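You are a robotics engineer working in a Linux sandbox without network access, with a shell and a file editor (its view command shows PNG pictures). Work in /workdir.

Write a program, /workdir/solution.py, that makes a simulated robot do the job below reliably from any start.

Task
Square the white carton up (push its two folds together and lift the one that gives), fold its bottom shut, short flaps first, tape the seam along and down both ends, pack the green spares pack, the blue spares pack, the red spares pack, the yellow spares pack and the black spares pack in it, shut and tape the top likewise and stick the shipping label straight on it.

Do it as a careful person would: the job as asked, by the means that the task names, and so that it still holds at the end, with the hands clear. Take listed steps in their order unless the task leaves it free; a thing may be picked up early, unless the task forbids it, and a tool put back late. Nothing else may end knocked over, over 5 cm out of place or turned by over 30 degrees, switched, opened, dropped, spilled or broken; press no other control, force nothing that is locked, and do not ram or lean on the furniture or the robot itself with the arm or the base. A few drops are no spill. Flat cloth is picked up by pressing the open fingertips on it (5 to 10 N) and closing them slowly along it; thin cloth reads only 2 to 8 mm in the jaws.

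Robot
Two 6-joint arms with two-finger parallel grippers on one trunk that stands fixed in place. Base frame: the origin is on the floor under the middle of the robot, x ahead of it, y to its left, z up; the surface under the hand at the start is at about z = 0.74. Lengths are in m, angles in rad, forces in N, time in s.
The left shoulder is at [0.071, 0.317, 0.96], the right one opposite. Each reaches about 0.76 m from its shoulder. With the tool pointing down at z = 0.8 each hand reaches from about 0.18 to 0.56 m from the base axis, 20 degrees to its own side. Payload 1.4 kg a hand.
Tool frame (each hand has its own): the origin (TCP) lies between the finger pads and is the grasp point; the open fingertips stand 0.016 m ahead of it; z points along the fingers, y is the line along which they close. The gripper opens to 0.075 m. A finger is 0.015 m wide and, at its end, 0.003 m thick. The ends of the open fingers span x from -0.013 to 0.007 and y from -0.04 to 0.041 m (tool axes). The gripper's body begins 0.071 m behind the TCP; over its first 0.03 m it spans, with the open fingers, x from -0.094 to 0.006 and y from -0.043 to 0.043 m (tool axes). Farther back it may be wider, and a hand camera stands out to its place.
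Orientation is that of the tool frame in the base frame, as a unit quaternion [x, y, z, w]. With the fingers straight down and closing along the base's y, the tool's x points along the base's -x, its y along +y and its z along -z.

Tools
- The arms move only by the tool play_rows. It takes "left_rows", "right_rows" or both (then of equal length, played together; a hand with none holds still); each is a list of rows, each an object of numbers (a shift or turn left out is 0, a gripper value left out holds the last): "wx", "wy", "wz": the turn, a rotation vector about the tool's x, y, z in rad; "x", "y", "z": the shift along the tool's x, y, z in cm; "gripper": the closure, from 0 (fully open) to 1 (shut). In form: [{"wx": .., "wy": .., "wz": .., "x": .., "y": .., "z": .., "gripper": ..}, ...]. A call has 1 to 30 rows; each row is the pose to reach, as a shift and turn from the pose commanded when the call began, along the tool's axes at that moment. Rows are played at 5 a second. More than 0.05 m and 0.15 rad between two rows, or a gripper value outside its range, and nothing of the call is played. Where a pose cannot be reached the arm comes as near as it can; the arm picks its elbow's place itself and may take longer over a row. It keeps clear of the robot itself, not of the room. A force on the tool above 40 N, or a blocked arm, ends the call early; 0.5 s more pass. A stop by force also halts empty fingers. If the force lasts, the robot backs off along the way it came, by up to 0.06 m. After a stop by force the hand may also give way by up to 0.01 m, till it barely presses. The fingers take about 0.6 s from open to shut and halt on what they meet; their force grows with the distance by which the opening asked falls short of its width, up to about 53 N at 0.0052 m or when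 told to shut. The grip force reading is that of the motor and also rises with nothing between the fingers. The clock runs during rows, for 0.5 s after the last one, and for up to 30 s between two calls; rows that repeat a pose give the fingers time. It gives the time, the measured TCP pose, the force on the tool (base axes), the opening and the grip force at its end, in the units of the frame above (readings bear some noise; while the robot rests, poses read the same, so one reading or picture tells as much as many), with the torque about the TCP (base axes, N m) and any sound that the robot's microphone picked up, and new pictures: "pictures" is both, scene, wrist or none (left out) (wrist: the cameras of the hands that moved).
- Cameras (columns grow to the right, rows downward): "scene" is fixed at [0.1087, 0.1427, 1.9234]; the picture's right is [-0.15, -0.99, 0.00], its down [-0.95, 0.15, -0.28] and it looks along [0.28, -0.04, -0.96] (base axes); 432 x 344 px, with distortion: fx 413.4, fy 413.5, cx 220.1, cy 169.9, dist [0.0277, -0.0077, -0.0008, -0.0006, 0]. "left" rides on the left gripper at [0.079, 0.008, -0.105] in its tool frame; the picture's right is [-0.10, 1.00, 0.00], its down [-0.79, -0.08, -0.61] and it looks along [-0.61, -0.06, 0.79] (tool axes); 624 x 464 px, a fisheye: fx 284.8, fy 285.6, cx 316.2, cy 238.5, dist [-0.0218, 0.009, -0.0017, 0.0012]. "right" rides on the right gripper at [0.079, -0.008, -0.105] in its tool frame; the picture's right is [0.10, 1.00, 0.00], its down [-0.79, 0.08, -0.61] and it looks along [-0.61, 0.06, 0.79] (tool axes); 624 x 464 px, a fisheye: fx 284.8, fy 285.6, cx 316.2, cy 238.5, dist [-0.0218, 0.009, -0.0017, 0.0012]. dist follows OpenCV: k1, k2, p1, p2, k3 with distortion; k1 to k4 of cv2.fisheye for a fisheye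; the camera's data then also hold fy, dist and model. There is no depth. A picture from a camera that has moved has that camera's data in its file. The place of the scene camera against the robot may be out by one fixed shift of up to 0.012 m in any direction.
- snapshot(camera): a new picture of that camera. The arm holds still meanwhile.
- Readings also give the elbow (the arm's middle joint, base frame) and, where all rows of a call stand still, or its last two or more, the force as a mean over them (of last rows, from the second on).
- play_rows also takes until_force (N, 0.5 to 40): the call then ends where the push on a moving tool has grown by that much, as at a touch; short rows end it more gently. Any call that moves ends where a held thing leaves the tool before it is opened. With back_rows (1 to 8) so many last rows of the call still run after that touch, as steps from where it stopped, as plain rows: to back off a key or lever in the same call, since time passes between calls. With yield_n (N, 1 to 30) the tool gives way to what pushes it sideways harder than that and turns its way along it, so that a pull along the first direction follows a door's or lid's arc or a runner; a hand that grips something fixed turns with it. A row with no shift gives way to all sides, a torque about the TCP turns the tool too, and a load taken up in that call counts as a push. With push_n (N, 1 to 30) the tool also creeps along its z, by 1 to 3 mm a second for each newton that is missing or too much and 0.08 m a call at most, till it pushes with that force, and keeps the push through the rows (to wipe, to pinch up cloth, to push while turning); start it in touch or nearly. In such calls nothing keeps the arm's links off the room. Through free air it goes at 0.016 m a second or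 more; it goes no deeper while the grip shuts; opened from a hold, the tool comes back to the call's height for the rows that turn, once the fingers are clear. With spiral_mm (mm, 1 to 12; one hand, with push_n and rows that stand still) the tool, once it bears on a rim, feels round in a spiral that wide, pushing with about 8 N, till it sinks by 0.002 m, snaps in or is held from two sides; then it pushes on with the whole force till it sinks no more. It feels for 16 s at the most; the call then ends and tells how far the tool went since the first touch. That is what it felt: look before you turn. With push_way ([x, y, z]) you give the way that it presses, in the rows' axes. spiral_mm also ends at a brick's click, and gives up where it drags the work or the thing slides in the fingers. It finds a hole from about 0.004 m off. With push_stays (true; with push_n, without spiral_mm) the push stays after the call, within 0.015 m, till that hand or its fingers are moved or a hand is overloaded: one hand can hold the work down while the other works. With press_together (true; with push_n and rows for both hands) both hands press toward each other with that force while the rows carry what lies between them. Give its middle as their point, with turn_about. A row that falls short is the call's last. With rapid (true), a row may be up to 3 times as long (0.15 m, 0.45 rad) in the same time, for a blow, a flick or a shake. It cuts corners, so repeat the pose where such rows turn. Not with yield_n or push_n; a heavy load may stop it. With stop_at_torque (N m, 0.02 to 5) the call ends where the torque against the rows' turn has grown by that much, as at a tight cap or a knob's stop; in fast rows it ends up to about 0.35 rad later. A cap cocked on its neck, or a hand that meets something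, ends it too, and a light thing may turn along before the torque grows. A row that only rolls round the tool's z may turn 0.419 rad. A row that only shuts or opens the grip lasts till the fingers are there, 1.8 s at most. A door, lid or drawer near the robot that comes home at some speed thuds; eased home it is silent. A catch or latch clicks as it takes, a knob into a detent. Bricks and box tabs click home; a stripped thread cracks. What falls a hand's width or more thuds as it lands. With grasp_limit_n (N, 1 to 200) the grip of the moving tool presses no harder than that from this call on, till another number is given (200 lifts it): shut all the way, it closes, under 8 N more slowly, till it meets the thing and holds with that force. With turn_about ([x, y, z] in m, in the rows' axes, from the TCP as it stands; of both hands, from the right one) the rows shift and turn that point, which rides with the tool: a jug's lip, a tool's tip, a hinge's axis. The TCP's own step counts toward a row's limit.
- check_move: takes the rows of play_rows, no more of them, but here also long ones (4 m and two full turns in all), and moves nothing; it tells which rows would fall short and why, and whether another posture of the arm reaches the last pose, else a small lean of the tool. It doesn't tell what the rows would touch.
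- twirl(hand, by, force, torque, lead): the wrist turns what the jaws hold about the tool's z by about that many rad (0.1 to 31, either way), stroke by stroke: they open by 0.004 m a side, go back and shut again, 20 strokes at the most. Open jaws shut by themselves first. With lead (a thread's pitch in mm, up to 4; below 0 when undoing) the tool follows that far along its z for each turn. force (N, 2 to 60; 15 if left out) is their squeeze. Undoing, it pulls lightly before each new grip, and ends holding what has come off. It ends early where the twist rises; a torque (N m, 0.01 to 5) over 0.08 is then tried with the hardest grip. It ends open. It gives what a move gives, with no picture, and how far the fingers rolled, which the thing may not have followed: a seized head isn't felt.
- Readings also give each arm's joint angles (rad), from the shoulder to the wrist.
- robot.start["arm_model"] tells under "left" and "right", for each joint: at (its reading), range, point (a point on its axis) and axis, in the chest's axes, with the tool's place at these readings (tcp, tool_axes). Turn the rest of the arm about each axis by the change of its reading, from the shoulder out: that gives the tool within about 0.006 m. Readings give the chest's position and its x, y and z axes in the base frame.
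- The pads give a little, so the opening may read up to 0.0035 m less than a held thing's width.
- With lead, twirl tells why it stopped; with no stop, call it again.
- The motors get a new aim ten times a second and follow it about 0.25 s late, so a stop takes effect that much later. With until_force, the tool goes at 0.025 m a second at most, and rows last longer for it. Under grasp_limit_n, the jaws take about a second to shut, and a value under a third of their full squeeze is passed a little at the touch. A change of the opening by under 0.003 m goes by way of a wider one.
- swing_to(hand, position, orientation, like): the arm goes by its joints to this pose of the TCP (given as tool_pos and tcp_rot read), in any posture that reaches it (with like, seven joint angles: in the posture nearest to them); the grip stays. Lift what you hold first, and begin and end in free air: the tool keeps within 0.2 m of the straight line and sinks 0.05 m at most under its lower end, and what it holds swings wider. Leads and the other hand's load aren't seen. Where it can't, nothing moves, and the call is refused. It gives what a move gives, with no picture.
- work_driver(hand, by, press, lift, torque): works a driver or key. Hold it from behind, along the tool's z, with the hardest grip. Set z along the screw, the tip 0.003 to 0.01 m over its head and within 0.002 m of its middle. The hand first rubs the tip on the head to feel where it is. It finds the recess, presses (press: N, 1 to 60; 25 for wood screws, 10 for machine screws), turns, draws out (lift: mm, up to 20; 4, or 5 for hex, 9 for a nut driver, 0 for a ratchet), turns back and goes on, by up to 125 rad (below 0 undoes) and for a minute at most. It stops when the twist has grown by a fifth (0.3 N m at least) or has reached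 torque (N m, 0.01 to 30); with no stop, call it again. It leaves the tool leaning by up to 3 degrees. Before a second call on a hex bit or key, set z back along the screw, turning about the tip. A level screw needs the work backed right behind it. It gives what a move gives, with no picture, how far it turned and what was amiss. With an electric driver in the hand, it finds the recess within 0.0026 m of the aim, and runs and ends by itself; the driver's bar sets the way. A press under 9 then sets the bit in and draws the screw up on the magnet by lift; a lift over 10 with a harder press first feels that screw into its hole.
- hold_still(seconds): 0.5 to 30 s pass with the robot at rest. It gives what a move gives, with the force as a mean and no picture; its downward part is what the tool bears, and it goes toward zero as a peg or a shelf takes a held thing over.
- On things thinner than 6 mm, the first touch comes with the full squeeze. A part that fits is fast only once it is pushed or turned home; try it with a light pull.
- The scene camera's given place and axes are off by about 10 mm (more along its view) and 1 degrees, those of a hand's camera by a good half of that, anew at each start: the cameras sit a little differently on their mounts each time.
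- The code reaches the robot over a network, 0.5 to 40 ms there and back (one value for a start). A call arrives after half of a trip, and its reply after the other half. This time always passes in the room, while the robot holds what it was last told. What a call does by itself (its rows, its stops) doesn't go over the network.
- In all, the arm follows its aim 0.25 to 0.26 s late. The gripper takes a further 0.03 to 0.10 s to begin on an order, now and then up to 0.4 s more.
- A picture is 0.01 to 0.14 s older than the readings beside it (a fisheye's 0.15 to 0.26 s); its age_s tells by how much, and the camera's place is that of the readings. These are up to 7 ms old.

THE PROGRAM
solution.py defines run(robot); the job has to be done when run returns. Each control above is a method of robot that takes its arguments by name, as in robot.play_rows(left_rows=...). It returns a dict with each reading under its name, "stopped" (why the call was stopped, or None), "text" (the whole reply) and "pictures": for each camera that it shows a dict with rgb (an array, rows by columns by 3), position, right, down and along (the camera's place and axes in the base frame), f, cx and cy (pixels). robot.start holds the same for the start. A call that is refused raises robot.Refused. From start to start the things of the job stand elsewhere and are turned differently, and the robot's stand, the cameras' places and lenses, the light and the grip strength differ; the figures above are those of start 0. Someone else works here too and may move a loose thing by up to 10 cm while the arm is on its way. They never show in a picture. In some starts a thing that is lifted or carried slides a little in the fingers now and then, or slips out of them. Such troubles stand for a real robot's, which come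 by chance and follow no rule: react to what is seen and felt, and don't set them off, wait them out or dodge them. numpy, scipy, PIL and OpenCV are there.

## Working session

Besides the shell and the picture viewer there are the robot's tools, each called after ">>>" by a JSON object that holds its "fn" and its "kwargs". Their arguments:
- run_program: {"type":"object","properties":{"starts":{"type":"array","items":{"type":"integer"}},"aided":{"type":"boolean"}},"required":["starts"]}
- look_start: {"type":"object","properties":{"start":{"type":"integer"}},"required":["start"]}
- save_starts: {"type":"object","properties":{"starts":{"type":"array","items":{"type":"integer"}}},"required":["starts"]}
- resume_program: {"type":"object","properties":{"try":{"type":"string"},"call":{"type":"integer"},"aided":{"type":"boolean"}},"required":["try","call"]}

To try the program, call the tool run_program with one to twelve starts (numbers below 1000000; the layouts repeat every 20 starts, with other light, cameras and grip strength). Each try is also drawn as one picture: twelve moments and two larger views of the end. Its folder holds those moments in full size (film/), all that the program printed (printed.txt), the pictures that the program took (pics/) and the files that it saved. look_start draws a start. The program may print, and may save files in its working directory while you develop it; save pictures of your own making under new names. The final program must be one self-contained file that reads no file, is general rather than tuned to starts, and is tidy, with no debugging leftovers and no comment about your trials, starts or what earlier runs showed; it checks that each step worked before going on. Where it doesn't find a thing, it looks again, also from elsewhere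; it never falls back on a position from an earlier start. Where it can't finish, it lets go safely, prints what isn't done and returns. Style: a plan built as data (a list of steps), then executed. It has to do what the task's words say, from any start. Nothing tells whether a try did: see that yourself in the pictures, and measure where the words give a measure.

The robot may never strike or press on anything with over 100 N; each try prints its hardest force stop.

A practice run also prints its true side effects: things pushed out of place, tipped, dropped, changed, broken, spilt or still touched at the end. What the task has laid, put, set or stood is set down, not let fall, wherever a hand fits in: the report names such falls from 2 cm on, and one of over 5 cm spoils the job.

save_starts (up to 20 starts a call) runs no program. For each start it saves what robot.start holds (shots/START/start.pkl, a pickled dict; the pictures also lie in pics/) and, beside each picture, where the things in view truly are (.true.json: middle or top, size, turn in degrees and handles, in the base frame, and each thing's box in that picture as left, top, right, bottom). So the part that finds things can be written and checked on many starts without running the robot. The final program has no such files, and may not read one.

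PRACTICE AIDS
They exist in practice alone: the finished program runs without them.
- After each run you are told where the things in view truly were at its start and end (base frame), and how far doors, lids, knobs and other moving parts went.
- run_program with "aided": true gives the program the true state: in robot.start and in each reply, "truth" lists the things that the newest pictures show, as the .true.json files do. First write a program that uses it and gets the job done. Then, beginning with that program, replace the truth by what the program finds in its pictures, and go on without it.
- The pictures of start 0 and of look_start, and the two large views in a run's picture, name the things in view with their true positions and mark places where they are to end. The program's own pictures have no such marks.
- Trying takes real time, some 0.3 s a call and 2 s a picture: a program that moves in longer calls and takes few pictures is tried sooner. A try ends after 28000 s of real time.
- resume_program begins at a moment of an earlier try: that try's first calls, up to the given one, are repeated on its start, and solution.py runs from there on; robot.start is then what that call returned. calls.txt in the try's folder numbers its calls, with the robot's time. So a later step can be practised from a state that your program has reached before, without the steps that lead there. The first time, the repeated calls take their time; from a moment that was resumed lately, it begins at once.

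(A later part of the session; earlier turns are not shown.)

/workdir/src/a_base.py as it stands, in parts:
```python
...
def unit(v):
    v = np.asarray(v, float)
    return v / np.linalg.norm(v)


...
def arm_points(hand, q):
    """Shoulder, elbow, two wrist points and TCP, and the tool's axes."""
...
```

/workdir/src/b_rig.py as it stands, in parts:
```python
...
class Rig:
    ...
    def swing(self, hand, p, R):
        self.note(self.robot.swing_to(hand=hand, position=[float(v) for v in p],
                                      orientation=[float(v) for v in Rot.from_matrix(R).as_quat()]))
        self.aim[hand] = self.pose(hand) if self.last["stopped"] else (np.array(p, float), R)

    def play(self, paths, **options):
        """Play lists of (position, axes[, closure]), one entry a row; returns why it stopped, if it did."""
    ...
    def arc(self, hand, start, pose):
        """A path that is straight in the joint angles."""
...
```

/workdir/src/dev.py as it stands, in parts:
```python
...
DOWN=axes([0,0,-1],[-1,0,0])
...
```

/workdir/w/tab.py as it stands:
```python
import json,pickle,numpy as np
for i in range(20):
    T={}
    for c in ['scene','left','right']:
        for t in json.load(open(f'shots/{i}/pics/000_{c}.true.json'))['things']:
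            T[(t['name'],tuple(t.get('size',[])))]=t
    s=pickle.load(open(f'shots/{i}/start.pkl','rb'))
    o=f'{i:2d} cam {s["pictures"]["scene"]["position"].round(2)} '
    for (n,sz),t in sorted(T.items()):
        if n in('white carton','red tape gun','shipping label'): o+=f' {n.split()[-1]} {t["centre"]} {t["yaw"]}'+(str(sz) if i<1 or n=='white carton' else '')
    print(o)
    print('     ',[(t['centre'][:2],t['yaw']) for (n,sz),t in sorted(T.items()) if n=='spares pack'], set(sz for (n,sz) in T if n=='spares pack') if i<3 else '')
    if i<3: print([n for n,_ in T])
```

View /workdir/start0/pics/000_scene.png

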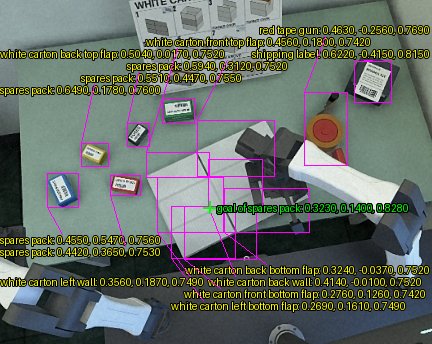

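```bash
cd /workdir; ls runs/013_start19 runs/013_start19/film runs/013_start19/pics | head -60; cat runs/013_start19/calls.txt | cut -c1-200; cat shots/19/pics/000_scene.true.json | head -c 5000
```

```text
runs/013_start19:
aims.pkl
calls.txt
film
film.png
log.pkl
pics
printed.txt
solution.py

runs/013_start19/film:
00_18s.png
01_23s.png
02_23s.png
03_27s.png
04_33s.png
05_33s.png
06_36s.png
07_36s.png
08_42s.png
09_46s.png
10_46s.png
11_46s.png

runs/013_start19/pics:
027_scene.json
027_scene.png
035_right.json
035_right.png
036_left.json
036_left.png
037_scene.json
037_scene.png
046_right.json
046_right.png
047_scene.json
047_scene.png
1 1.3 s swing_to
2 2.5 s swing_to
3 3.7 s play_rows
4 4.6 s play_rows
5 5.7 s play_rows
6 7.1 s play_rows
7 10.0 s play_rows
8 12.4 s play_rows
9 13.5 s play_rows
10 14.6 s play_rows
11 15.8 s play_rows
12 17.5 s play_rows
13 20.6 s play_rows
14 20.7 s snapshot
15 22.0 s play_rows
16 23.0 s play_rows
17 24.2 s play_rows
18 25.4 s play_rows
19 26.6 s play_rows
20 26.6 s snapshot
21 27.8 s play_rows
22 29.1 s play_rows
23 30.8 s play_rows
24 32.6 s play_rows
25 34.3 s play_rows
26 36.2 s play_rows
27 36.3 s snapshot
28 36.3 s snapshot
29 36.3 s snapshot
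30 37.9 s play_rows
31 39.2 s play_rows
32 40.5 s play_rows
33 41.9 s play_rows
34 43.2 s play_rows
35 44.6 s play_rows
36 45.9 s play_rows
37 45.9 s snapshot
38 46.0 s snapshot
{"time_s": 0.0, "things": [{"name": "white carton", "centre": [0.4, 0.14, 0.742], "size": [0.24, 0.101, 0.004], "yaw": -90.0, "tilt": 0, "foot_top_z": [0.74, 0.743]}, {"name": "spares pack", "centre": [0.382, 0.518, 0.76], "size": [0.09, 0.052, 0.04], "yaw": -97.0, "tilt": 0, "foot_top_z": [0.74, 0.78], "box": [87, 222, 122, 250]}, {"name": "white carton inside", "top": [0.355, 0.14, 0.828], "size": [0.228, 0.158], "yaw": -90.0}, {"name": "spares pack", "centre": [0.264, 0.4, 0.756], "size": [0.085, 0.05, 0.032], "yaw": -23.0, "tilt": 0, "foot_top_z": [0.74, 0.772], "box": [146, 234, 167, 263]}, {"name": "spares pack", "centre": [0.488, 0.441, 0.753], "size": [0.075, 0.045, 0.026], "yaw": -74.0, "tilt": 0, "foot_top_z": [0.74, 0.766], "box": [97, 181, 126, 209]}, {"name": "spares pack", "centre": [0.598, 0.386, 0.755], "size": [0.062, 0.04, 0.03], "yaw": 80.0, "tilt": 0, "foot_top_z": [0.74, 0.77], "box": [100, 149, 123, 168]}, {"name": "spares pack", "centre": [0.48, 0.308, 0.752], "size": [0.06, 0.036, 0.024], "yaw": 174.0, "tilt": 0, "foot_top_z": [0.74, 0.764], "box": [141, 166, 158, 189]}, {"name": "shipping label", "centre": [0.505, -0.405, 0.815], "size": [0.076, 0.114, 0.0], "yaw": -90.0, "tilt": 0, "foot_top_z": [0.814, 0.816], "box": [314, 44, 351, 81]}, {"name": "white carton back bottom flap", "centre": [0.306, -0.03, 0.752], "handles": [[0.271, -0.069, 0.752]], "moves": "turns", "axis": [0.0, -1.0, 0.0], "pivot": [0.349, -0.03, 0.752], "now": 0.0, "shut_open": [90.0, 0.0], "box": [229, 150, 304, 200]}, {"name": "white carton back wall", "centre": [0.4, -0.03, 0.752], "moves": "turns",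 "axis": [-1.0, 0.0, 0.0], "pivot": [0.4, -0.15, 0.75], "now": 178.0, "shut_open": [90.0, 0.0], "box": [213, 139, 260, 179]}, {"name": "white carton front bottom flap", "centre": [0.306, 0.14, 0.742], "handles": [[0.271, 0.179, 0.742]], "moves": "turns", "axis": [0.0, 1.0, 0.0], "pivot": [0.349, 0.14, 0.742], "now": 0.0, "shut_open": [90.0, 0.0], "box": [186, 179, 259, 228]}, {"name": "white carton left bottom flap", "centre": [0.31, 0.175, 0.749], "handles": [[0.275, 0.148, 0.75]], "moves": "turns", "axis": [0.0, -1.0, 0.03], "pivot": [0.353, 0.175, 0.749], "now": 0.0, "shut_open": [90.0, 0.0], "box": [184, 178, 240, 226]}, {"name": "white carton back top flap", "centre": [0.494, -0.03, 0.752], "handles": [[0.529, -0.03, 0.752]], "moves": "turns", "axis": [0.0, 1.0, 0.0], "pivot": [0.451, -0.03, 0.752], "now": 0.0, "shut_open": [90.0, 0.0], "box": [201, 98, 263, 152]}, {"name": "white carton left wall", "centre": [0.4, 0.175, 0.749], "moves": "turns", "axis": [-1.0, 0.0, 0.0], "pivot": [0.4, 0.09, 0.75], "now": 2.0, "shut_open": [90.0, 0.0], "box": [168, 154, 227, 204]}, {"name": "white carton front top flap", "centre": [0.494, 0.14, 0.742], "handles": [[0.529, 0.14, 0.742]], "moves": "turns", "axis": [0.0, -1.0, 0.0], "pivot": [0.451, 0.14, 0.742], "now": 0.0, "shut_open": [90.0, 0.0], "box": [156, 132, 213, 177]}, {"name": "white carton left top flap", "centre": [0.49, 0.175, 0.749], "handles": [[0.525, 0.175, 0.749]], "moves": "turns", "axis": [0.0, 1.0, -0.03], "pivot": [0.447, 0.175, 0.749], "now": 0.0, "shut_open": [90.0, 0.0], "box": [157, 133, 212, 178]}]}
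```

View /workdir/runs/013_start19/film.png

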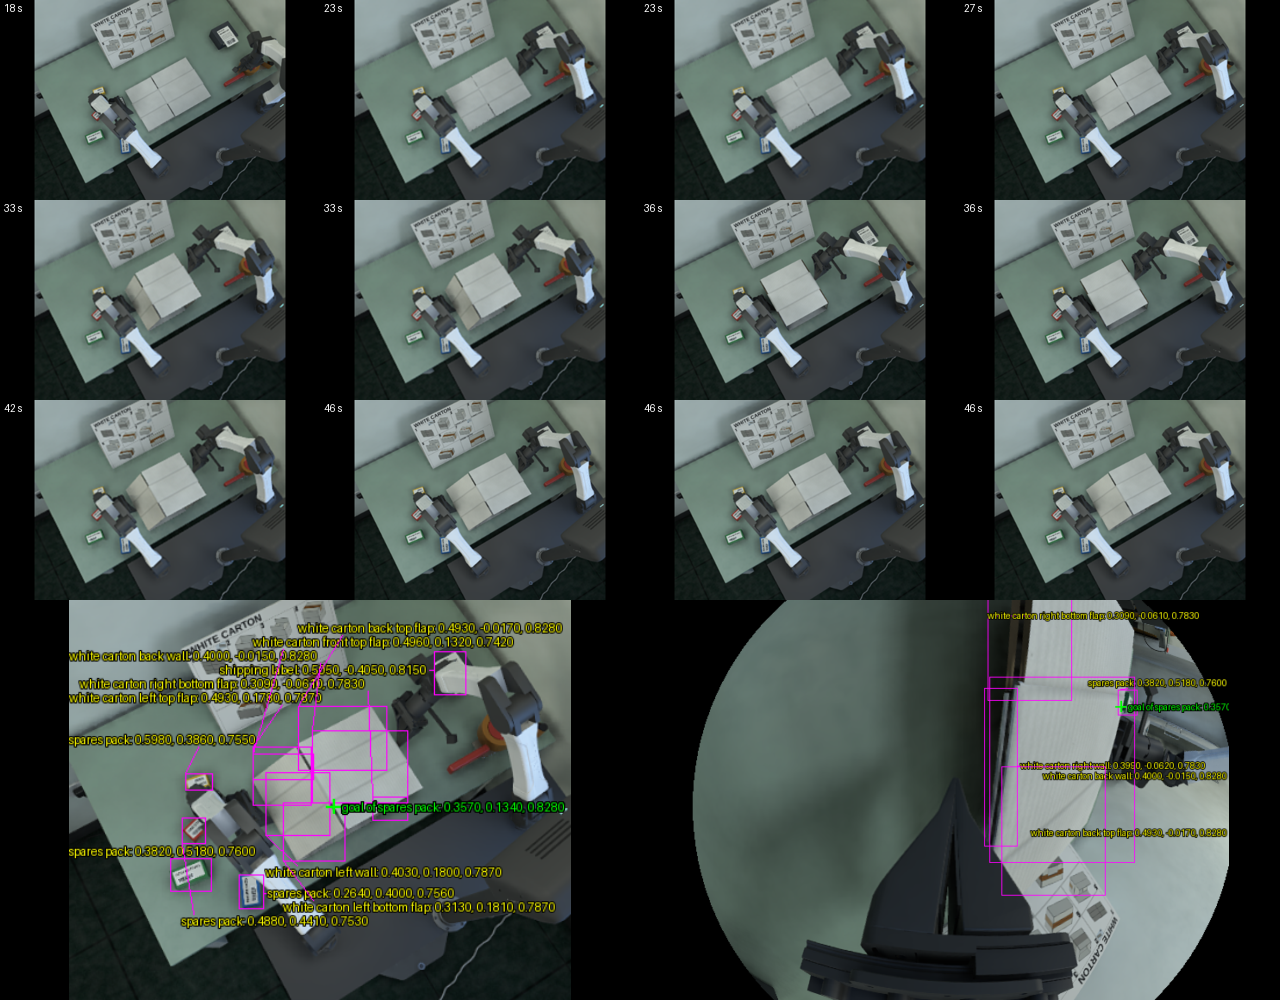

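```bash
cd /workdir; cat runs/013_start19/solution.py; cat runs/010_start19/solution.py; cat runs/014_start19/solution.py; cat runs/015_start19/solution.py
```

```text
import sys; sys.path.insert(0,'/workdir/src')
from dev import *
@session
def run(S,g):
    RL=rx(rad(-45))@DOWN; RR=rx(rad(45))@DOWN
    X=0.40
    zl,zr=0.743,0.7425
    def pose(t,R,F):
        p=tcp(t,R); k=p-R@[CRANK,0,HAND]; Q=cv2.Rodrigues(np.cross(np.array(t)-k,F)/10)[0]
        return k+Q@(p-k)+np.array(F)*0.0007,Q@R
    for h,t,R,s in(('left',[X,0.26,zl+.001],RL,-1),('right',[X,-0.15,zr+.036],RR,1)):
        p=tcp(t,R); k=p-R@[CRANK,0,HAND]; Q=rx(s*15*0.0129); g.aim[h]=(k+Q@(p-k)+[0,s*15*0.0007,0],Q@R)
    g.snap('scene')
    def rep(t): print(S.n,t,'lw',S.T['left wall']['now'],S.T['left wall']['pivot'],'F',g.force('left'),g.force('right'),'p',tipof(*g.pose('left'))[1:],tipof(*g.pose('right'))[1:])
    def step(a,f):
        d=np.array([0,-.24-.17*np.cos(rad(a)),.17*np.sin(rad(a))]); L=np.array([X,.26,zl+.001]); u=unit(d)
        g.play({'left':g.line(g.aim['left'],[pose(L,RL,u*f*[1,1,0])],.04),'right':g.line(g.aim['right'],[pose(L+d,RR,-u*f)],.04)}); rep(a)
    for a in [20,30,45,60,75,90]:
        step(a,6)
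    g.snap('right'); g.snap('left'); g.snap('scene')
    for a in [80,70,60,50,40,30,20]: step(a,0)
    g.snap('right');g.snap('scene')
import sys; sys.path.insert(0,'/workdir/src')
from dev import *
def run(robot):
    S=Spy(robot); g=DevRig(S)
    g.swing('right',[0.3,-0.3,0.95],DOWN); g.swing('left',[0.3,0.4,0.95],DOWN)
    h=np.array([0.34,-0.277,0.775])
    g.go('right',h+[0,0,.06],DOWN); g.move('right',h); g.grip('right',1); g.move('right',h+[0,0,.1])
    R=rz(rad(-90))@DOWN; g.go('right',[0.28,-0.33,0.87],R); g.move('right',[0.28,-0.33,0.78],speed=.05); g.grip('right',0); g.move('right',[0.28,-0.33,0.87])
    RL=rx(rad(-45))@DOWN; RR=rx(rad(45))@DOWN
    g.play({'left':[(*g.aim['left'],1)],'right':[(*g.aim['right'],1)]})
    X=0.40
    g.go('left',tcp([X,0.275,0.775],RL),RL); g.go('right',tcp([X,-0.165,0.775],RR),RR)
    g.move('left',tcp([X,0.275,0.73],RL),speed=.015,until_force=6); g.move('right',tcp([X,-0.165,0.73],RR),speed=.015,until_force=6)
    zl=tipof(*g.pose('left'))[2]; zr=tipof(*g.pose('right'))[2]; print(zl,zr)
    g.snap('right')
    def rep(t): print(t,'lw',S.T['left wall']['now'],S.T['left wall']['pivot'],'F',g.force('left'),g.force('right'),'p',tipof(*g.pose('left'))[1:],tipof(*g.pose('right'))[1:])
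    def both(dl,dr,hl,hr,f=0):
        # wrist bends by f*0.018 rad: pre-rotate about the knuckle
        P={}
        for h,t,R,s in(('left',[X,0.26-dl,zl+hl],RL,-1),('right',[X,-0.15+dr,zr+hr],RR,1)):
            p=tcp(t,R); k=p-R@[CRANK,0,HAND]; Q=rx(s*f*0.0129)
            P[h]=g.line(g.aim[h],[(k+Q@(p-k)+[0,s*f*0.0014,0],Q@R)],.04)
        g.play(P)
    for hr in [0.006,0.008,0.004,0.010]:
        both(-.01,-.01,.001,hr); both(.0,.0,.001,hr); rep(hr)
        for f in [5,12,20,28]:
            both(.0,.0,.001,hr,f); rep(f)
            if S.T['left wall']['now']>5: g.snap('scene'); return
        g.snap('right'); g.snap('left')
import sys; sys.path.insert(0,'/workdir/src')
from dev import *
@session
def run(S,g):
    RL=rx(rad(-45))@DOWN; RR=rx(rad(45))@DOWN
    X=0.40
    zl,zr=0.743,0.7425
    def pose(t,R,F):
        p=tcp(t,R); k=p-R@[CRANK,0,HAND]; Q=cv2.Rodrigues(np.cross(np.array(t)-k,F)/10)[0]
        return k+Q@(p-k)+np.array(F)*0.0007,Q@R
    g.snap('scene')
    def rep(t): print(S.n,t,'lw',180-S.T['back wall']['now'],S.T['back wall']['pivot'],'F',g.force('left'),g.force('right'),'p',tipof(*g.pose('right'))[1:])
    def step(a,f,sp=.08):
        d=np.array([0,-.24-.17*np.cos(rad(a)),.17*np.sin(rad(a))]); L=np.array([X,.26,zl+.001]); u=unit(d)
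        g.play({'right':g.line(g.aim['right'],[pose(L+d,RR,-u*f)],sp)}); rep(a)
    S.hold_still(seconds=30); S.hold_still(seconds=30)
    for a in [75,60,45,30,20]: step(a,0)
    S.hold_still(seconds=20); rep('wait')
    for a in [30,45,60,75,90]: step(a,7)
    g.move('left',[.35,.42,.92],DOWN); rep('left away')
    for a in [100,110,120,130]: step(a,6,.04)
    g.snap('scene'); g.snap('right')
    for a in [110,90,75,60,45,30]: step(a,0)
import sys; sys.path.insert(0,'/workdir/src')
from dev import *
@session
def run(S,g):
    g.swing('right',[0.3,-0.3,0.95],DOWN); g.swing('left',[0.3,0.4,0.95],DOWN)
    h=np.array([0.337,-0.276,0.772])
    g.go('right',h+[0,0,.06],DOWN); g.move('right',h,speed=.05); g.grip('right',1); g.move('right',h+[0,0,.15])
    ROL=np.array([-0.216,-0.024,0.0])
    def gun(y,z,gam):
        u=np.array([0,np.sin(rad(gam)),-np.cos(rad(gam))]); R=axes([1,0,0.08],-u)
        return np.array([0.42,y,z])-R@ROL,R
    g.go('right',*gun(-0.2,0.9,30)); g.go('right',*gun(-0.12,0.82,-20)); g.st('','right')
    RL=axes([0,-.5,-1],[0,1,0]); g.grip('left',0)
    g.go('left',tcp([0.38,0.2,0.775],RL),RL); g.move('left',tcp([0.38,0.2,0.73],RL),speed=.015,until_force=10);g.move('left',g.aim['left'][0]-[0,0,.006])
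    def rep(t): 
        T=S.T.get('red tape gun',{}); print(S.n,t,T.get('centre'),T.get('foot_top_z'),T.get('tilt'),g.force('right'),g.pose('right')[0]+g.pose('right')[1]@ROL, [k for k in S.T if 'tape' in k])
    g.snap('scene'); g.snap('left'); rep('')
    g.move('right',*gun(-0.12,0.75,-20),speed=.02,until_force=8); rep('touch'); print(g.last['text'][-300:])
    z=(g.aim['right'][0]+g.aim['right'][1]@ROL)[2]-.008
    g.move('right',*gun(-0.12,z,-20),speed=.02); rep('press');g.snap('left')
    for y in [-.09,-.06,-.02]:
        g.move('right',*gun(y,z,-20),speed=.04); rep(y)
    g.snap('scene'); g.snap('left')
    g.move('right',*gun(0.02,z+.04,-20),speed=.04); rep('air'); g.snap('scene'); g.snap('left'); print(g.last['text'][-300:])
```

```bash
cd /workdir; cat w/ortho.py; python3 w/ortho.py; python3 w/tab.py | grep cam | cut -c1-200 | sed 's/(0.24, 0.101, 0.004)//'
```

```text
import sys; sys.path.insert(0,'/workdir/src')
from c_cam import *
import pickle
ims=[]
for i in range(20):
    c=Camera(pickle.load(open(f'/workdir/shots/{i}/start.pkl','rb'))['pictures']['scene'])
    X,Y=np.meshgrid(np.arange(0.95,0.05,-1/300),np.arange(0.8,-0.7,-1/300),indexing='ij')
    im=c.sample(np.dstack([X,Y,X*0+0.745]))[...,::-1].copy()
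    for x in np.arange(0.1,0.95,0.1):
        for y in np.arange(-0.6,0.8,0.1): cv2.circle(im,(round((0.8-y)*300),round((0.95-x)*300)),2 if abs(y)<.01 or abs(x-.3)<.01 else 1,(0,0,255),-1)
    cv2.putText(im,str(i),(3,18),0,.6,(0,255,255),2)
    ims.append(im)
cv2.imwrite('/workdir/w/a.png',np.vstack([np.hstack(ims[r*4:r*4+4]) for r in range(5)]))
 0 cam [0.11 0.14 1.92]  gun [0.463, -0.256, 0.769] 2.0(0.307, 0.125, 0.058) label [0.622, -0.415, 0.815] -126.0(0.076, 0.114, 0.0) carton [0.366, 0.153, 0.742] -73.0
 1 cam [0.03 0.24 1.95]  label [0.52, -0.534, 0.815] -117.0 carton [0.266, 0.048, 0.742] -90.0
 2 cam [ 0.09 -0.06  1.84]  gun [0.363, -0.156, 0.769] 2.0 label [0.352, -0.317, 0.815] -89.0 carton [0.315, 0.277, 0.742] -70.0
 3 cam [0.16 0.39 1.82]  label [0.406, -0.4, 0.815] -109.0 carton [0.352, 0.189, 0.742] -90.0
 4 cam [0.04 0.41 2.12]  gun [0.413, -0.306, 0.769] 2.0 label [0.505, -0.455, 0.815] -90.0
 5 cam [-0.11  0.23  2.16]  label [0.392, -0.433, 0.815] -80.0 carton [0.36, 0.13, 0.742] -102.0
 6 cam [0.22 0.1  1.9 ]  gun [0.413, -0.206, 0.769] 2.0 label [0.532, -0.37, 0.815] -121.0 carton [0.393, 0.21, 0.742] -71.0
 7 cam [0.23 0.07 1.88]  gun [0.513, -0.256, 0.769] 2.0 label [0.538, -0.437, 0.815] -89.0
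 8 cam [0.22 0.01 1.87]  gun [0.513, -0.206, 0.769] 2.0 label [0.605, -0.355, 0.815] -90.0
 9 cam [-0.04  0.2   1.87]  gun [0.413, -0.156, 0.769] 2.0 label [0.465, -0.347, 0.815] -70.0 carton [0.338, 0.228, 0.742] -93.0
10 cam [-0.    0.16  2.17]  gun [0.413, -0.306, 0.769] 2.0 label [0.45, -0.461, 0.815] -114.0
11 cam [-0.22  0.43  1.96]  label [0.52, -0.524, 0.815] -98.0 carton [0.387, 0.027, 0.742] -76.0
12 cam [0.15 0.08 1.92]  label [0.563, -0.516, 0.815] -123.0 carton [0.443, 0.034, 0.742] -104.0
13 cam [-0.12 -0.27  2.14]  label [0.424, -0.53, 0.815] -91.0 carton [0.348, 0.044, 0.742] -70.0
14 cam [-0.07 -0.08  2.22]  label [0.682, -0.541, 0.815] -65.0 carton [0.401, 0.047, 0.742] -83.0
15 cam [ 0.14 -0.06  1.82]  gun [0.463, -0.156, 0.769] 2.0 label [0.694, -0.191, 0.815] -110.0
16 cam [0.16 0.21 1.85]  gun [0.513, -0.206, 0.769] 2.0 label [0.635, -0.356, 0.815] -96.0
17 cam [0.05 0.26 2.23]  label [0.667, -0.457, 0.815] -125.0 carton [0.391, 0.057, 0.742] -82.0
18 cam [0.03 0.22 1.82]  label [0.455, -0.455, 0.815] -90.0 carton [0.35, 0.09, 0.742] -90.0
19 cam [0.06 0.33 2.18]  label [0.505, -0.405, 0.815] -90.0 carton [0.4, 0.14, 0.742] -90.0
```

View /workdir/w/all.png

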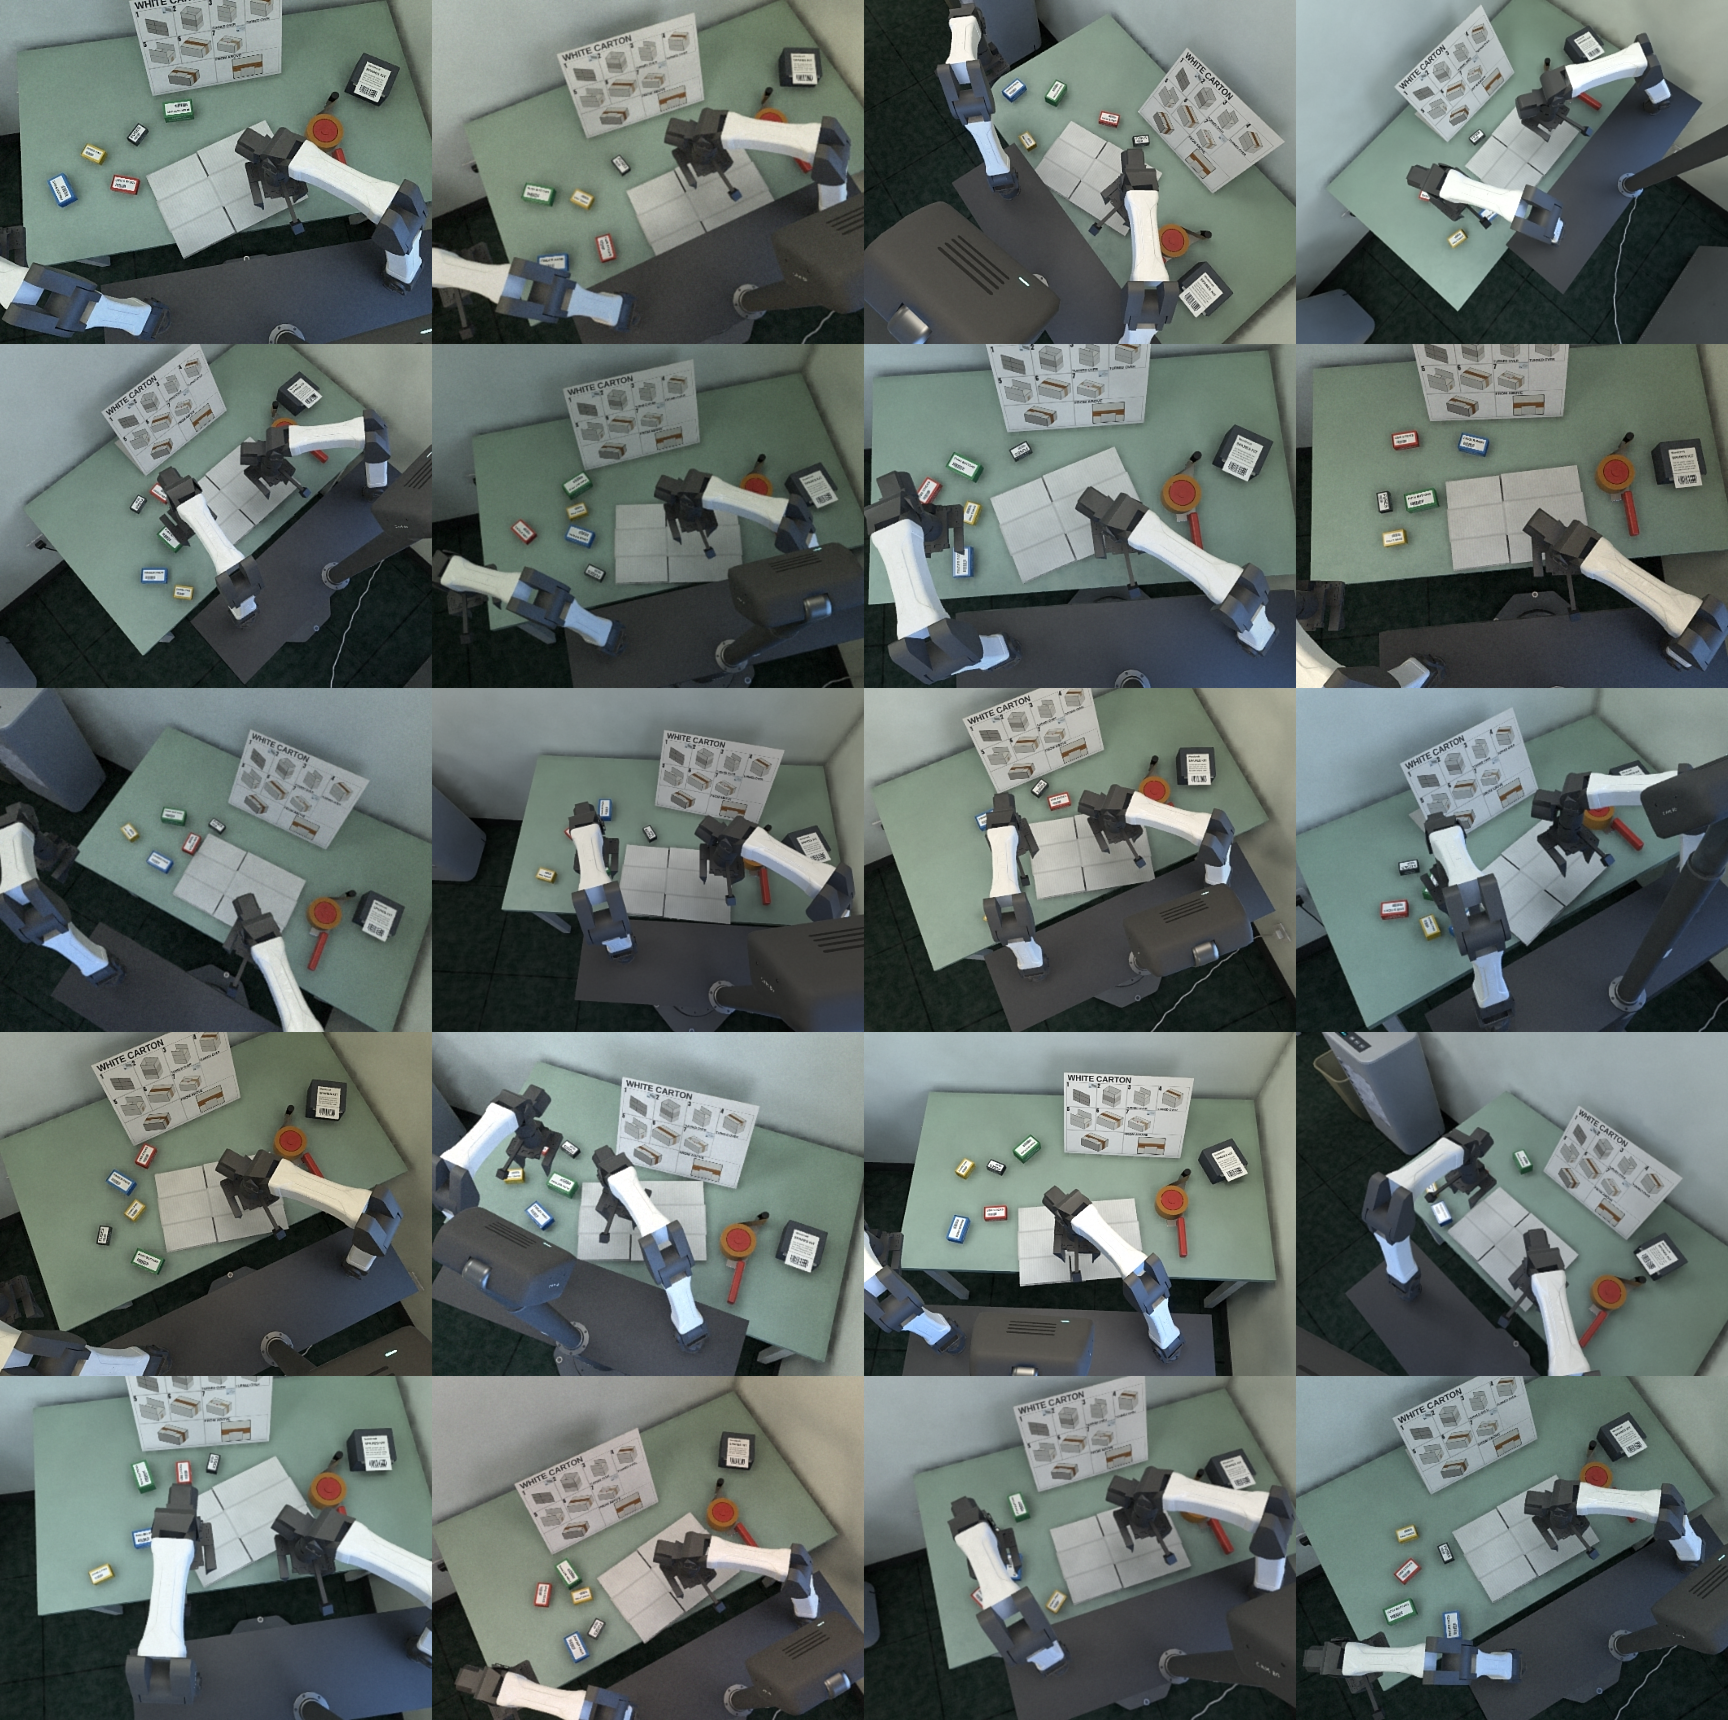

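```bash
cd /workdir; cat > solution.py <<'E'
import sys; sys.path.insert(0,'/workdir/src')
from dev import *
@session
def run(S,g):
    rng=np.random.default_rng(1); D=[]
    g.swing('right',[0.3,-0.4,0.98],DOWN); g.swing('left',[0.3,0.4,0.98],DOWN)
    r=S.snapshot(camera='scene'); D.append(('scene',r,None,None))
    C=np.array(S.T['white carton']['centre']) if 'white carton' in S.T else np.array([.4,.15,.74])
    def sample(h):
        s=SIDE[h]
        while 1:
            q=rng.uniform(Q_LOW+.15,Q_HIGH-.15); q[0]=-s*rng.uniform(-.5,.8)
            P,R=arm_points(h,q); p=P[-1]; c=p+R@[.079,0,-.105]; a=R@[-.61,0,.79]
            if min(p[2],c[2],P[3][2])<.92 or p[2]>1.15 or min(p[0],c[0],P[3][0])<.24 or p[0]>.55 or min(p[1]*s,c[1]*s,P[3][1]*s)<.1 or p[1]*s>.5: continue
            if a@unit(C+[.05,.1*s,0]-c)>.85: return p,R
    for k in range(18):
        P={}
        for h in SIDE:
            while 1:
                P[h]=g.arc(h,g.aim[h],sample(h))
                if all(p[2]>.9 and p[1]*SIDE[h]>.1 and .22<p[0]<.58 for p,R in P[h]) and len(P[h])<16: break
        g.play(P); first=g.last
        g.play({h:[g.aim[h]] for h in SIDE})
        for h in SIDE: D.append((h,S.snapshot(camera=h),g.aim[h],(first,g.last)))
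    pickle.dump(D,open('cal.pkl','wb'))
E
```

```text
(no output)
```

>>> {"fn": "run_program", "kwargs": {"starts": [19,7,0,12], "aided": true}}

```text
start 19: the program ran to its end; ended at 60 s after 75 calls; force stops 0; side effects: none; picture: runs/017_start19/film.png
truly, at the start (base frame, m): white carton middle [0.4, 0.14, 0.742], turned -90.0 degrees; spares pack middle [0.382, 0.518, 0.76], turned -97.0 degrees; white carton inside top [0.355, 0.14, 0.828], turned -90.0 degrees; spares pack middle [0.264, 0.4, 0.756], turned -23.0 degrees; spares pack middle [0.488, 0.441, 0.753], turned -74.0 degrees; spares pack middle [0.598, 0.386, 0.755], turned 80.0 degrees; spares pack middle [0.48, 0.308, 0.752], turned 174.0 degrees; shipping label middle [0.505, -0.405, 0.815], turned -90.0 degrees; white carton back bottom flap middle [0.306, -0.03, 0.752], turned to 0.0 degrees (shut 90.0, open 0.0); white carton back wall middle [0.4, -0.03, 0.752], turned to 178.0 degrees (shut 90.0, open 0.0); white carton front bottom flap middle [0.306, 0.14, 0.742], turned to 0.0 degrees (shut 90.0, open 0.0); white carton left bottom flap middle [0.31, 0.175, 0.749], turned to 0.0 degrees (shut 90.0, open 0.0); white carton back top flap middle [0.494, -0.03, 0.752], turned to 0.0 degrees (shut 90.0, open 0.0); white carton left wall middle [0.4, 0.175, 0.749], turned to 2.0 degrees (shut 90.0, open 0.0); white carton front top flap middle [0.494, 0.14, 0.742], turned to 0.0 degrees (shut 90.0, open 0.0); white carton left top flap middle [0.49, 0.175, 0.749], turned to 0.0 degrees (shut 90.0, open 0.0)
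truly, at the end (base frame, m): spares pack middle [0.382, 0.518, 0.76], turned -97.0 degrees; white carton inside top [0.355, 0.14, 0.828], turned -90.0 degrees; spares pack middle [0.264, 0.4, 0.756], turned -23.0 degrees; spares pack middle [0.488, 0.441, 0.753], turned -74.0 degrees; spares pack middle [0.598, 0.386, 0.755], turned 80.0 degrees; spares pack middle [0.48, 0.308, 0.752], turned 174.0 degrees; shipping label middle [0.505, -0.405, 0.815], turned -90.0 degrees; white carton left top flap middle [0.49, 0.175, 0.749], turned to 0.0 degrees (shut 90.0, open 0.0); white carton front top flap middle [0.494, 0.14, 0.742], turned to 0.0 degrees (shut 90.0, open 0.0); white carton left wall middle [0.4, 0.175, 0.749], turned to 2.0 degrees (shut 90.0, open 0.0); red tape gun middle [0.413, -0.256, 0.769], turned 2.0 degrees; white carton right top flap middle [0.49, -0.065, 0.745], turned to -0.0 degrees (shut 90.0, open 0.0); white carton back top flap middle [0.494, -0.03, 0.752], turned to 0.0 degrees (shut 90.0, open 0.0); white carton left bottom flap middle [0.31, 0.175, 0.749], turned to 0.0 degrees (shut 90.0, open 0.0); white carton right wall middle [0.4, -0.065, 0.745], turned to 2.0 degrees (shut 90.0, open 0.0); white carton front bottom flap middle [0.306, 0.14, 0.742], turned to 0.0 degrees (shut 90.0, open 0.0)
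truly, parts that move: white carton back bottom flap turns from 90 (shut) to 0 (open) degrees: 0 at the start, 0 to 0 on the way, 0 at the end; white carton back wall turns from 90 (shut) to 0 (open) degrees: 178 at the start, 178 to 178 on the way, 178 at the end; white carton front bottom flap turns from 90 (shut) to 0 (open) degrees: 0 at the start, 0 to 0 on the way, 0 at the end; white carton left bottom flap turns from 90 (shut) to 0 (open) degrees: 0 at the start, 0 to 0 on the way, 0 at the end; white carton back top flap turns from 90 (shut) to 0 (open) degrees: 0 at the start, 0 to 0 on the way, 0 at the end; white carton left wall turns from 90 (shut) to 0 (open) degrees: 2 at the start, 2 to 2 on the way, 2 at the end; white carton front top flap turns from 90 (shut) to 0 (open) degrees: 0 at the start, 0 to 0 on the way, 0 at the end; white carton left top flap turns from 90 (shut) to 0 (open) degrees: 0 at the start, 0 to 0 on the way, 0 at the end
real 81

start 7: the program ran to its end; ended at 60 s after 75 calls; force stops 0; side effects: none; picture: runs/017_start7/film.png
truly, at the start (base frame, m): spares pack middle [0.524, 0.335, 0.76], turned -82.0 degrees; white carton inside top [0.404, 0.14, 0.828], turned -88.0 degrees; spares pack middle [0.687, 0.169, 0.756], turned -109.0 degrees; spares pack middle [0.721, 0.377, 0.753], turned -85.0 degrees; spares pack middle [0.418, 0.417, 0.755], turned 96.0 degrees; spares pack middle [0.531, 0.447, 0.752], turned -174.0 degrees; shipping label middle [0.538, -0.437, 0.815], turned -89.0 degrees; white carton back bottom flap middle [0.36, -0.031, 0.752], turned to 0.0 degrees (shut 90.0, open 0.0); white carton back wall middle [0.454, -0.028, 0.752], turned to 178.0 degrees (shut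 90.0, open 0.0); white carton front bottom flap middle [0.355, 0.139, 0.742], turned to 0.0 degrees (shut 90.0, open 0.0); white carton left bottom flap middle [0.358, 0.174, 0.749], turned to 0.0 degrees (shut 90.0, open 0.0); white carton left wall middle [0.448, 0.177, 0.749], turned to 2.0 degrees (shut 90.0, open 0.0); white carton back top flap middle [0.548, -0.025, 0.752], turned to 0.0 degrees (shut 90.0, open 0.0); white carton front top flap middle [0.543, 0.145, 0.742], turned to 0.0 degrees (shut 90.0, open 0.0); white carton left top flap middle [0.538, 0.18, 0.749], turned to 0.0 degrees (shut 90.0, open 0.0); red tape gun middle [0.513, -0.256, 0.769], turned 2.0 degrees
truly, at the end (base frame, m): spares pack middle [0.524, 0.335, 0.76], turned -82.0 degrees; white carton inside top [0.404, 0.14, 0.828], turned -88.0 degrees; spares pack middle [0.687, 0.169, 0.756], turned -109.0 degrees; spares pack middle [0.721, 0.377, 0.753], turned -85.0 degrees; spares pack middle [0.418, 0.417, 0.755], turned 96.0 degrees; spares pack middle [0.531, 0.447, 0.752], turned -174.0 degrees; shipping label middle [0.538, -0.437, 0.815], turned -89.0 degrees; white carton left bottom flap middle [0.358, 0.174, 0.749], turned to 0.0 degrees (shut 90.0, open 0.0); white carton front bottom flap middle [0.355, 0.139, 0.742], turned to 0.0 degrees (shut 90.0, open 0.0); white carton left wall middle [0.448, 0.177, 0.749], turned to 2.0 degrees (shut 90.0, open 0.0); white carton back wall middle [0.454, -0.028, 0.752], turned to 178.0 degrees (shut 90.0, open 0.0); white carton back bottom flap middle [0.36, -0.031, 0.752], turned to 0.0 degrees (shut 90.0, open 0.0); white carton back top flap middle [0.548, -0.025, 0.752], turned to 0.0 degrees (shut 90.0, open 0.0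); red tape gun middle [0.513, -0.256, 0.769], turned 2.0 degrees; white carton left top flap middle [0.538, 0.18, 0.749], turned to 0.0 degrees (shut 90.0, open 0.0); white carton front top flap middle [0.543, 0.145, 0.742], turned to 0.0 degrees (shut 90.0, open 0.0)
truly, parts that move: white carton back bottom flap turns from 90 (shut) to 0 (open) degrees: 0 at the start, 0 to 0 on the way, 0 at the end; white carton back wall turns from 90 (shut) to 0 (open) degrees: 178 at the start, 178 to 178 on the way, 178 at the end; white carton front bottom flap turns from 90 (shut) to 0 (open) degrees: 0 at the start, 0 to 0 on the way, 0 at the end; white carton left bottom flap turns from 90 (shut) to 0 (open) degrees: 0 at the start, 0 to 0 on the way, 0 at the end; white carton left wall turns from 90 (shut) to 0 (open) degrees: 2 at the start, 2 to 2 on the way, 2 at the end; white carton back top flap turns from 90 (shut) to 0 (open) degrees: 0 at the start, 0 to 0 on the way, 0 at the end; white carton front top flap turns from 90 (shut) to 0 (open) degrees: 0 at the start, 0 to 0 on the way, 0 at the end; white carton left top flap turns from 90 (shut) to 0 (open) degrees: 0 at the start, 0 to 0 on the way, 0 at the end
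real 79

start 0: the program ran to its end; ended at 60 s after 75 calls; force stops 0; side effects: none; picture: runs/017_start0/film.png
truly, at the start (base frame, m): white carton middle [0.366, 0.153, 0.742], turned -73.0 degrees; spares pack middle [0.649, 0.178, 0.76], turned 89.0 degrees; white carton inside top [0.323, 0.14, 0.828], turned -73.0 degrees; spares pack middle [0.455, 0.547, 0.756], turned 20.0 degrees; spares pack middle [0.442, 0.365, 0.753], turned -110.0 degrees; spares pack middle [0.551, 0.447, 0.755], turned -124.0 degrees; spares pack middle [0.594, 0.312, 0.752], turned -43.0 degrees; shipping label middle [0.622, -0.415, 0.815], turned -126.0 degrees; white carton back bottom flap middle [0.324, -0.037, 0.752], turned to 0.0 degrees (shut 90.0, open 0.0); white carton back wall middle [0.414, -0.01, 0.752], turned to 178.0 degrees (shut 90.0, open 0.0); white carton front bottom flap middle [0.276, 0.126, 0.742], turned to 0.0 degrees (shut 90.0, open 0.0); white carton left bottom flap middle [0.269, 0.161, 0.749], turned to 0.0 degrees (shut 90.0, open 0.0); white carton back top flap middle [0.504, 0.017, 0.752], turned to 0.0 degrees (shut 90.0, open 0.0); white carton left wall middle [0.356, 0.187, 0.749], turned to 2.0 degrees (shut 90.0, open 0.0); white carton front top flap middle [0.456, 0.18, 0.742], turned to 0.0 degrees (shut 90.0, open 0.0); red tape gun middle [0.463, -0.256, 0.769], turned 2.0 degrees
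truly, at the end (base frame, m): spares pack middle [0.649, 0.178, 0.76], turned 89.0 degrees; white carton inside top [0.323, 0.14, 0.828], turned -73.0 degrees; spares pack middle [0.455, 0.547, 0.756], turned 20.0 degrees; spares pack middle [0.442, 0.365, 0.753], turned -110.0 degrees; spares pack middle [0.551, 0.447, 0.755], turned -124.0 degrees; spares pack middle [0.594, 0.312, 0.752], turned -43.0 degrees; shipping label middle [0.622, -0.415, 0.815], turned -126.0 degrees; red tape gun middle [0.463, -0.256, 0.769], turned 2.0 degrees; white carton right wall middle [0.424, -0.044, 0.745], turned to 2.0 degrees (shut 90.0, open 0.0); white carton right bottom flap middle [0.338, -0.069, 0.745], turned to -0.0 degrees (shut 90.0, open 0.0); white carton back wall middle [0.414, -0.01, 0.752], turned to 178.0 degrees (shut 90.0, open 0.0); white carton back bottom flap middle [0.324, -0.037, 0.752], turned to 0.0 degrees (shut 90.0, open 0.0); white carton right top flap middle [0.51, -0.018, 0.745], turned to -0.0 degrees (shut 90.0, open 0.0); white carton left wall middle [0.356, 0.187, 0.749], turned to 2.0 degrees (shut 90.0, open 0.0); white carton back top flap middle [0.504, 0.017, 0.752], turned to 0.0 degrees (shut 90.0, open 0.0); white carton left bottom flap middle [0.269, 0.161, 0.749], turned to 0.0 degrees (shut 90.0, open 0.0)
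truly, parts that move: white carton back bottom flap turns from 90 (shut) to 0 (open) degrees: 0 at the start, 0 to 0 on the way, 0 at the end; white carton back wall turns from 90 (shut) to 0 (open) degrees: 178 at the start, 178 to 178 on the way, 178 at the end; white carton front bottom flap turns from 90 (shut) to 0 (open) degrees: 0 at the start, 0 to 0 on the way, 0 at the end; white carton left bottom flap turns from 90 (shut) to 0 (open) degrees: 0 at the start, 0 to 0 on the way, 0 at the end; white carton back top flap turns from 90 (shut) to 0 (open) degrees: 0 at the start, 0 to 0 on the way, 0 at the end; white carton left wall turns from 90 (shut) to 0 (open) degrees: 2 at the start, 2 to 2 on the way, 2 at the end; white carton front top flap turns from 90 (shut) to 0 (open) degrees: 0 at the start, 0 to 0 on the way, 0 at the end; white carton left top flap turns from 90 (shut) to 0 (open) degrees: 0 at the start, 0 to 0 on the way, 0 at the end
real 80

start 12: the program ran to its end; ended at 61 s after 75 calls; force stops 0; side effects: none; picture: runs/017_start12/film.png
truly, at the start (base frame, m): white carton middle [0.443, 0.034, 0.742], turned -104.0 degrees; spares pack middle [0.336, 0.244, 0.76], turned -137.0 degrees; white carton inside top [0.4, 0.045, 0.828], turned -104.0 degrees; spares pack middle [0.618, 0.227, 0.756], turned -146.0 degrees; spares pack middle [0.673, 0.117, 0.753], turned -49.0 degrees; spares pack middle [0.508, 0.221, 0.755], turned -60.0 degrees; spares pack middle [0.475, 0.342, 0.752], turned -31.0 degrees; shipping label middle [0.563, -0.516, 0.815], turned -123.0 degrees; white carton back bottom flap middle [0.311, -0.108, 0.752], turned to 0.0 degrees (shut 90.0, open 0.0); white carton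 right bottom flap middle [0.306, -0.143, 0.745], turned to -0.0 degrees (shut 90.0, open 0.0); white carton back wall middle [0.402, -0.13, 0.752], turned to 178.0 degrees (shut 90.0, open 0.0); white carton front bottom flap middle [0.352, 0.057, 0.742], turned to 0.0 degrees (shut 90.0, open 0.0); white carton back top flap middle [0.493, -0.153, 0.752], turned to 0.0 degrees (shut 90.0, open 0.0); white carton left bottom flap middle [0.364, 0.09, 0.749], turned to 0.0 degrees (shut 90.0, open 0.0); white carton left wall middle [0.452, 0.069, 0.749], turned to 2.0 degrees (shut 90.0, open 0.0); white carton front top flap middle [0.534, 0.012, 0.742], turned to 0.0 degrees (shut 90.0, open 0.0)
truly, at the end (base frame, m): spares pack middle [0.336, 0.244, 0.76], turned -137.0 degrees; white carton inside top [0.4, 0.045, 0.828], turned -104.0 degrees; spares pack middle [0.618, 0.227, 0.756], turned -146.0 degrees; spares pack middle [0.673, 0.117, 0.753], turned -49.0 degrees; spares pack middle [0.508, 0.221, 0.755], turned -60.0 degrees; spares pack middle [0.475, 0.342, 0.752], turned -31.0 degrees; shipping label middle [0.563, -0.516, 0.815], turned -123.0 degrees; white carton left bottom flap middle [0.364, 0.09, 0.749], turned to 0.0 degrees (shut 90.0, open 0.0); white carton left wall middle [0.452, 0.069, 0.749], turned to 2.0 degrees (shut 90.0, open 0.0); white carton front bottom flap middle [0.352, 0.057, 0.742], turned to 0.0 degrees (shut 90.0, open 0.0); red tape gun middle [0.463, -0.356, 0.769], turned 2.0 degrees; white carton left top flap middle [0.539, 0.047, 0.749], turned to 0.0 degrees (shut 90.0, open 0.0); white carton back wall middle [0.402, -0.13, 0.752], turned to 178.0 degrees (shut 90.0, open 0.0); white carton back bottom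 flap middle [0.311, -0.108, 0.752], turned to 0.0 degrees (shut 90.0, open 0.0); white carton back top flap middle [0.493, -0.153, 0.752], turned to 0.0 degrees (shut 90.0, open 0.0); white carton front top flap middle [0.534, 0.012, 0.742], turned to 0.0 degrees (shut 90.0, open 0.0)
truly, parts that move: white carton back bottom flap turns from 90 (shut) to 0 (open) degrees: 0 at the start, 0 to 0 on the way, 0 at the end; white carton right bottom flap turns from 90 (shut) to 0 (open) degrees: -0 at the start, -0 to -0 on the way, -0 at the end; white carton back wall turns from 90 (shut) to 0 (open) degrees: 178 at the start, 178 to 178 on the way, 178 at the end; white carton front bottom flap turns from 90 (shut) to 0 (open) degrees: 0 at the start, 0 to 0 on the way, 0 at the end; white carton back top flap turns from 90 (shut) to 0 (open) degrees: 0 at the start, 0 to 0 on the way, 0 at the end; white carton left bottom flap turns from 90 (shut) to 0 (open) degrees: 0 at the start, 0 to 0 on the way, 0 at the end; white carton left wall turns from 90 (shut) to 0 (open) degrees: 2 at the start, 2 to 2 on the way, 2 at the end; white carton front top flap turns from 90 (shut) to 0 (open) degrees: 0 at the start, 0 to 0 on the way, 0 at the end
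real 80
```

```bash
cd /workdir; ls runs | tail -4
```

```text
017_start0
017_start12
017_start19
017_start7
```

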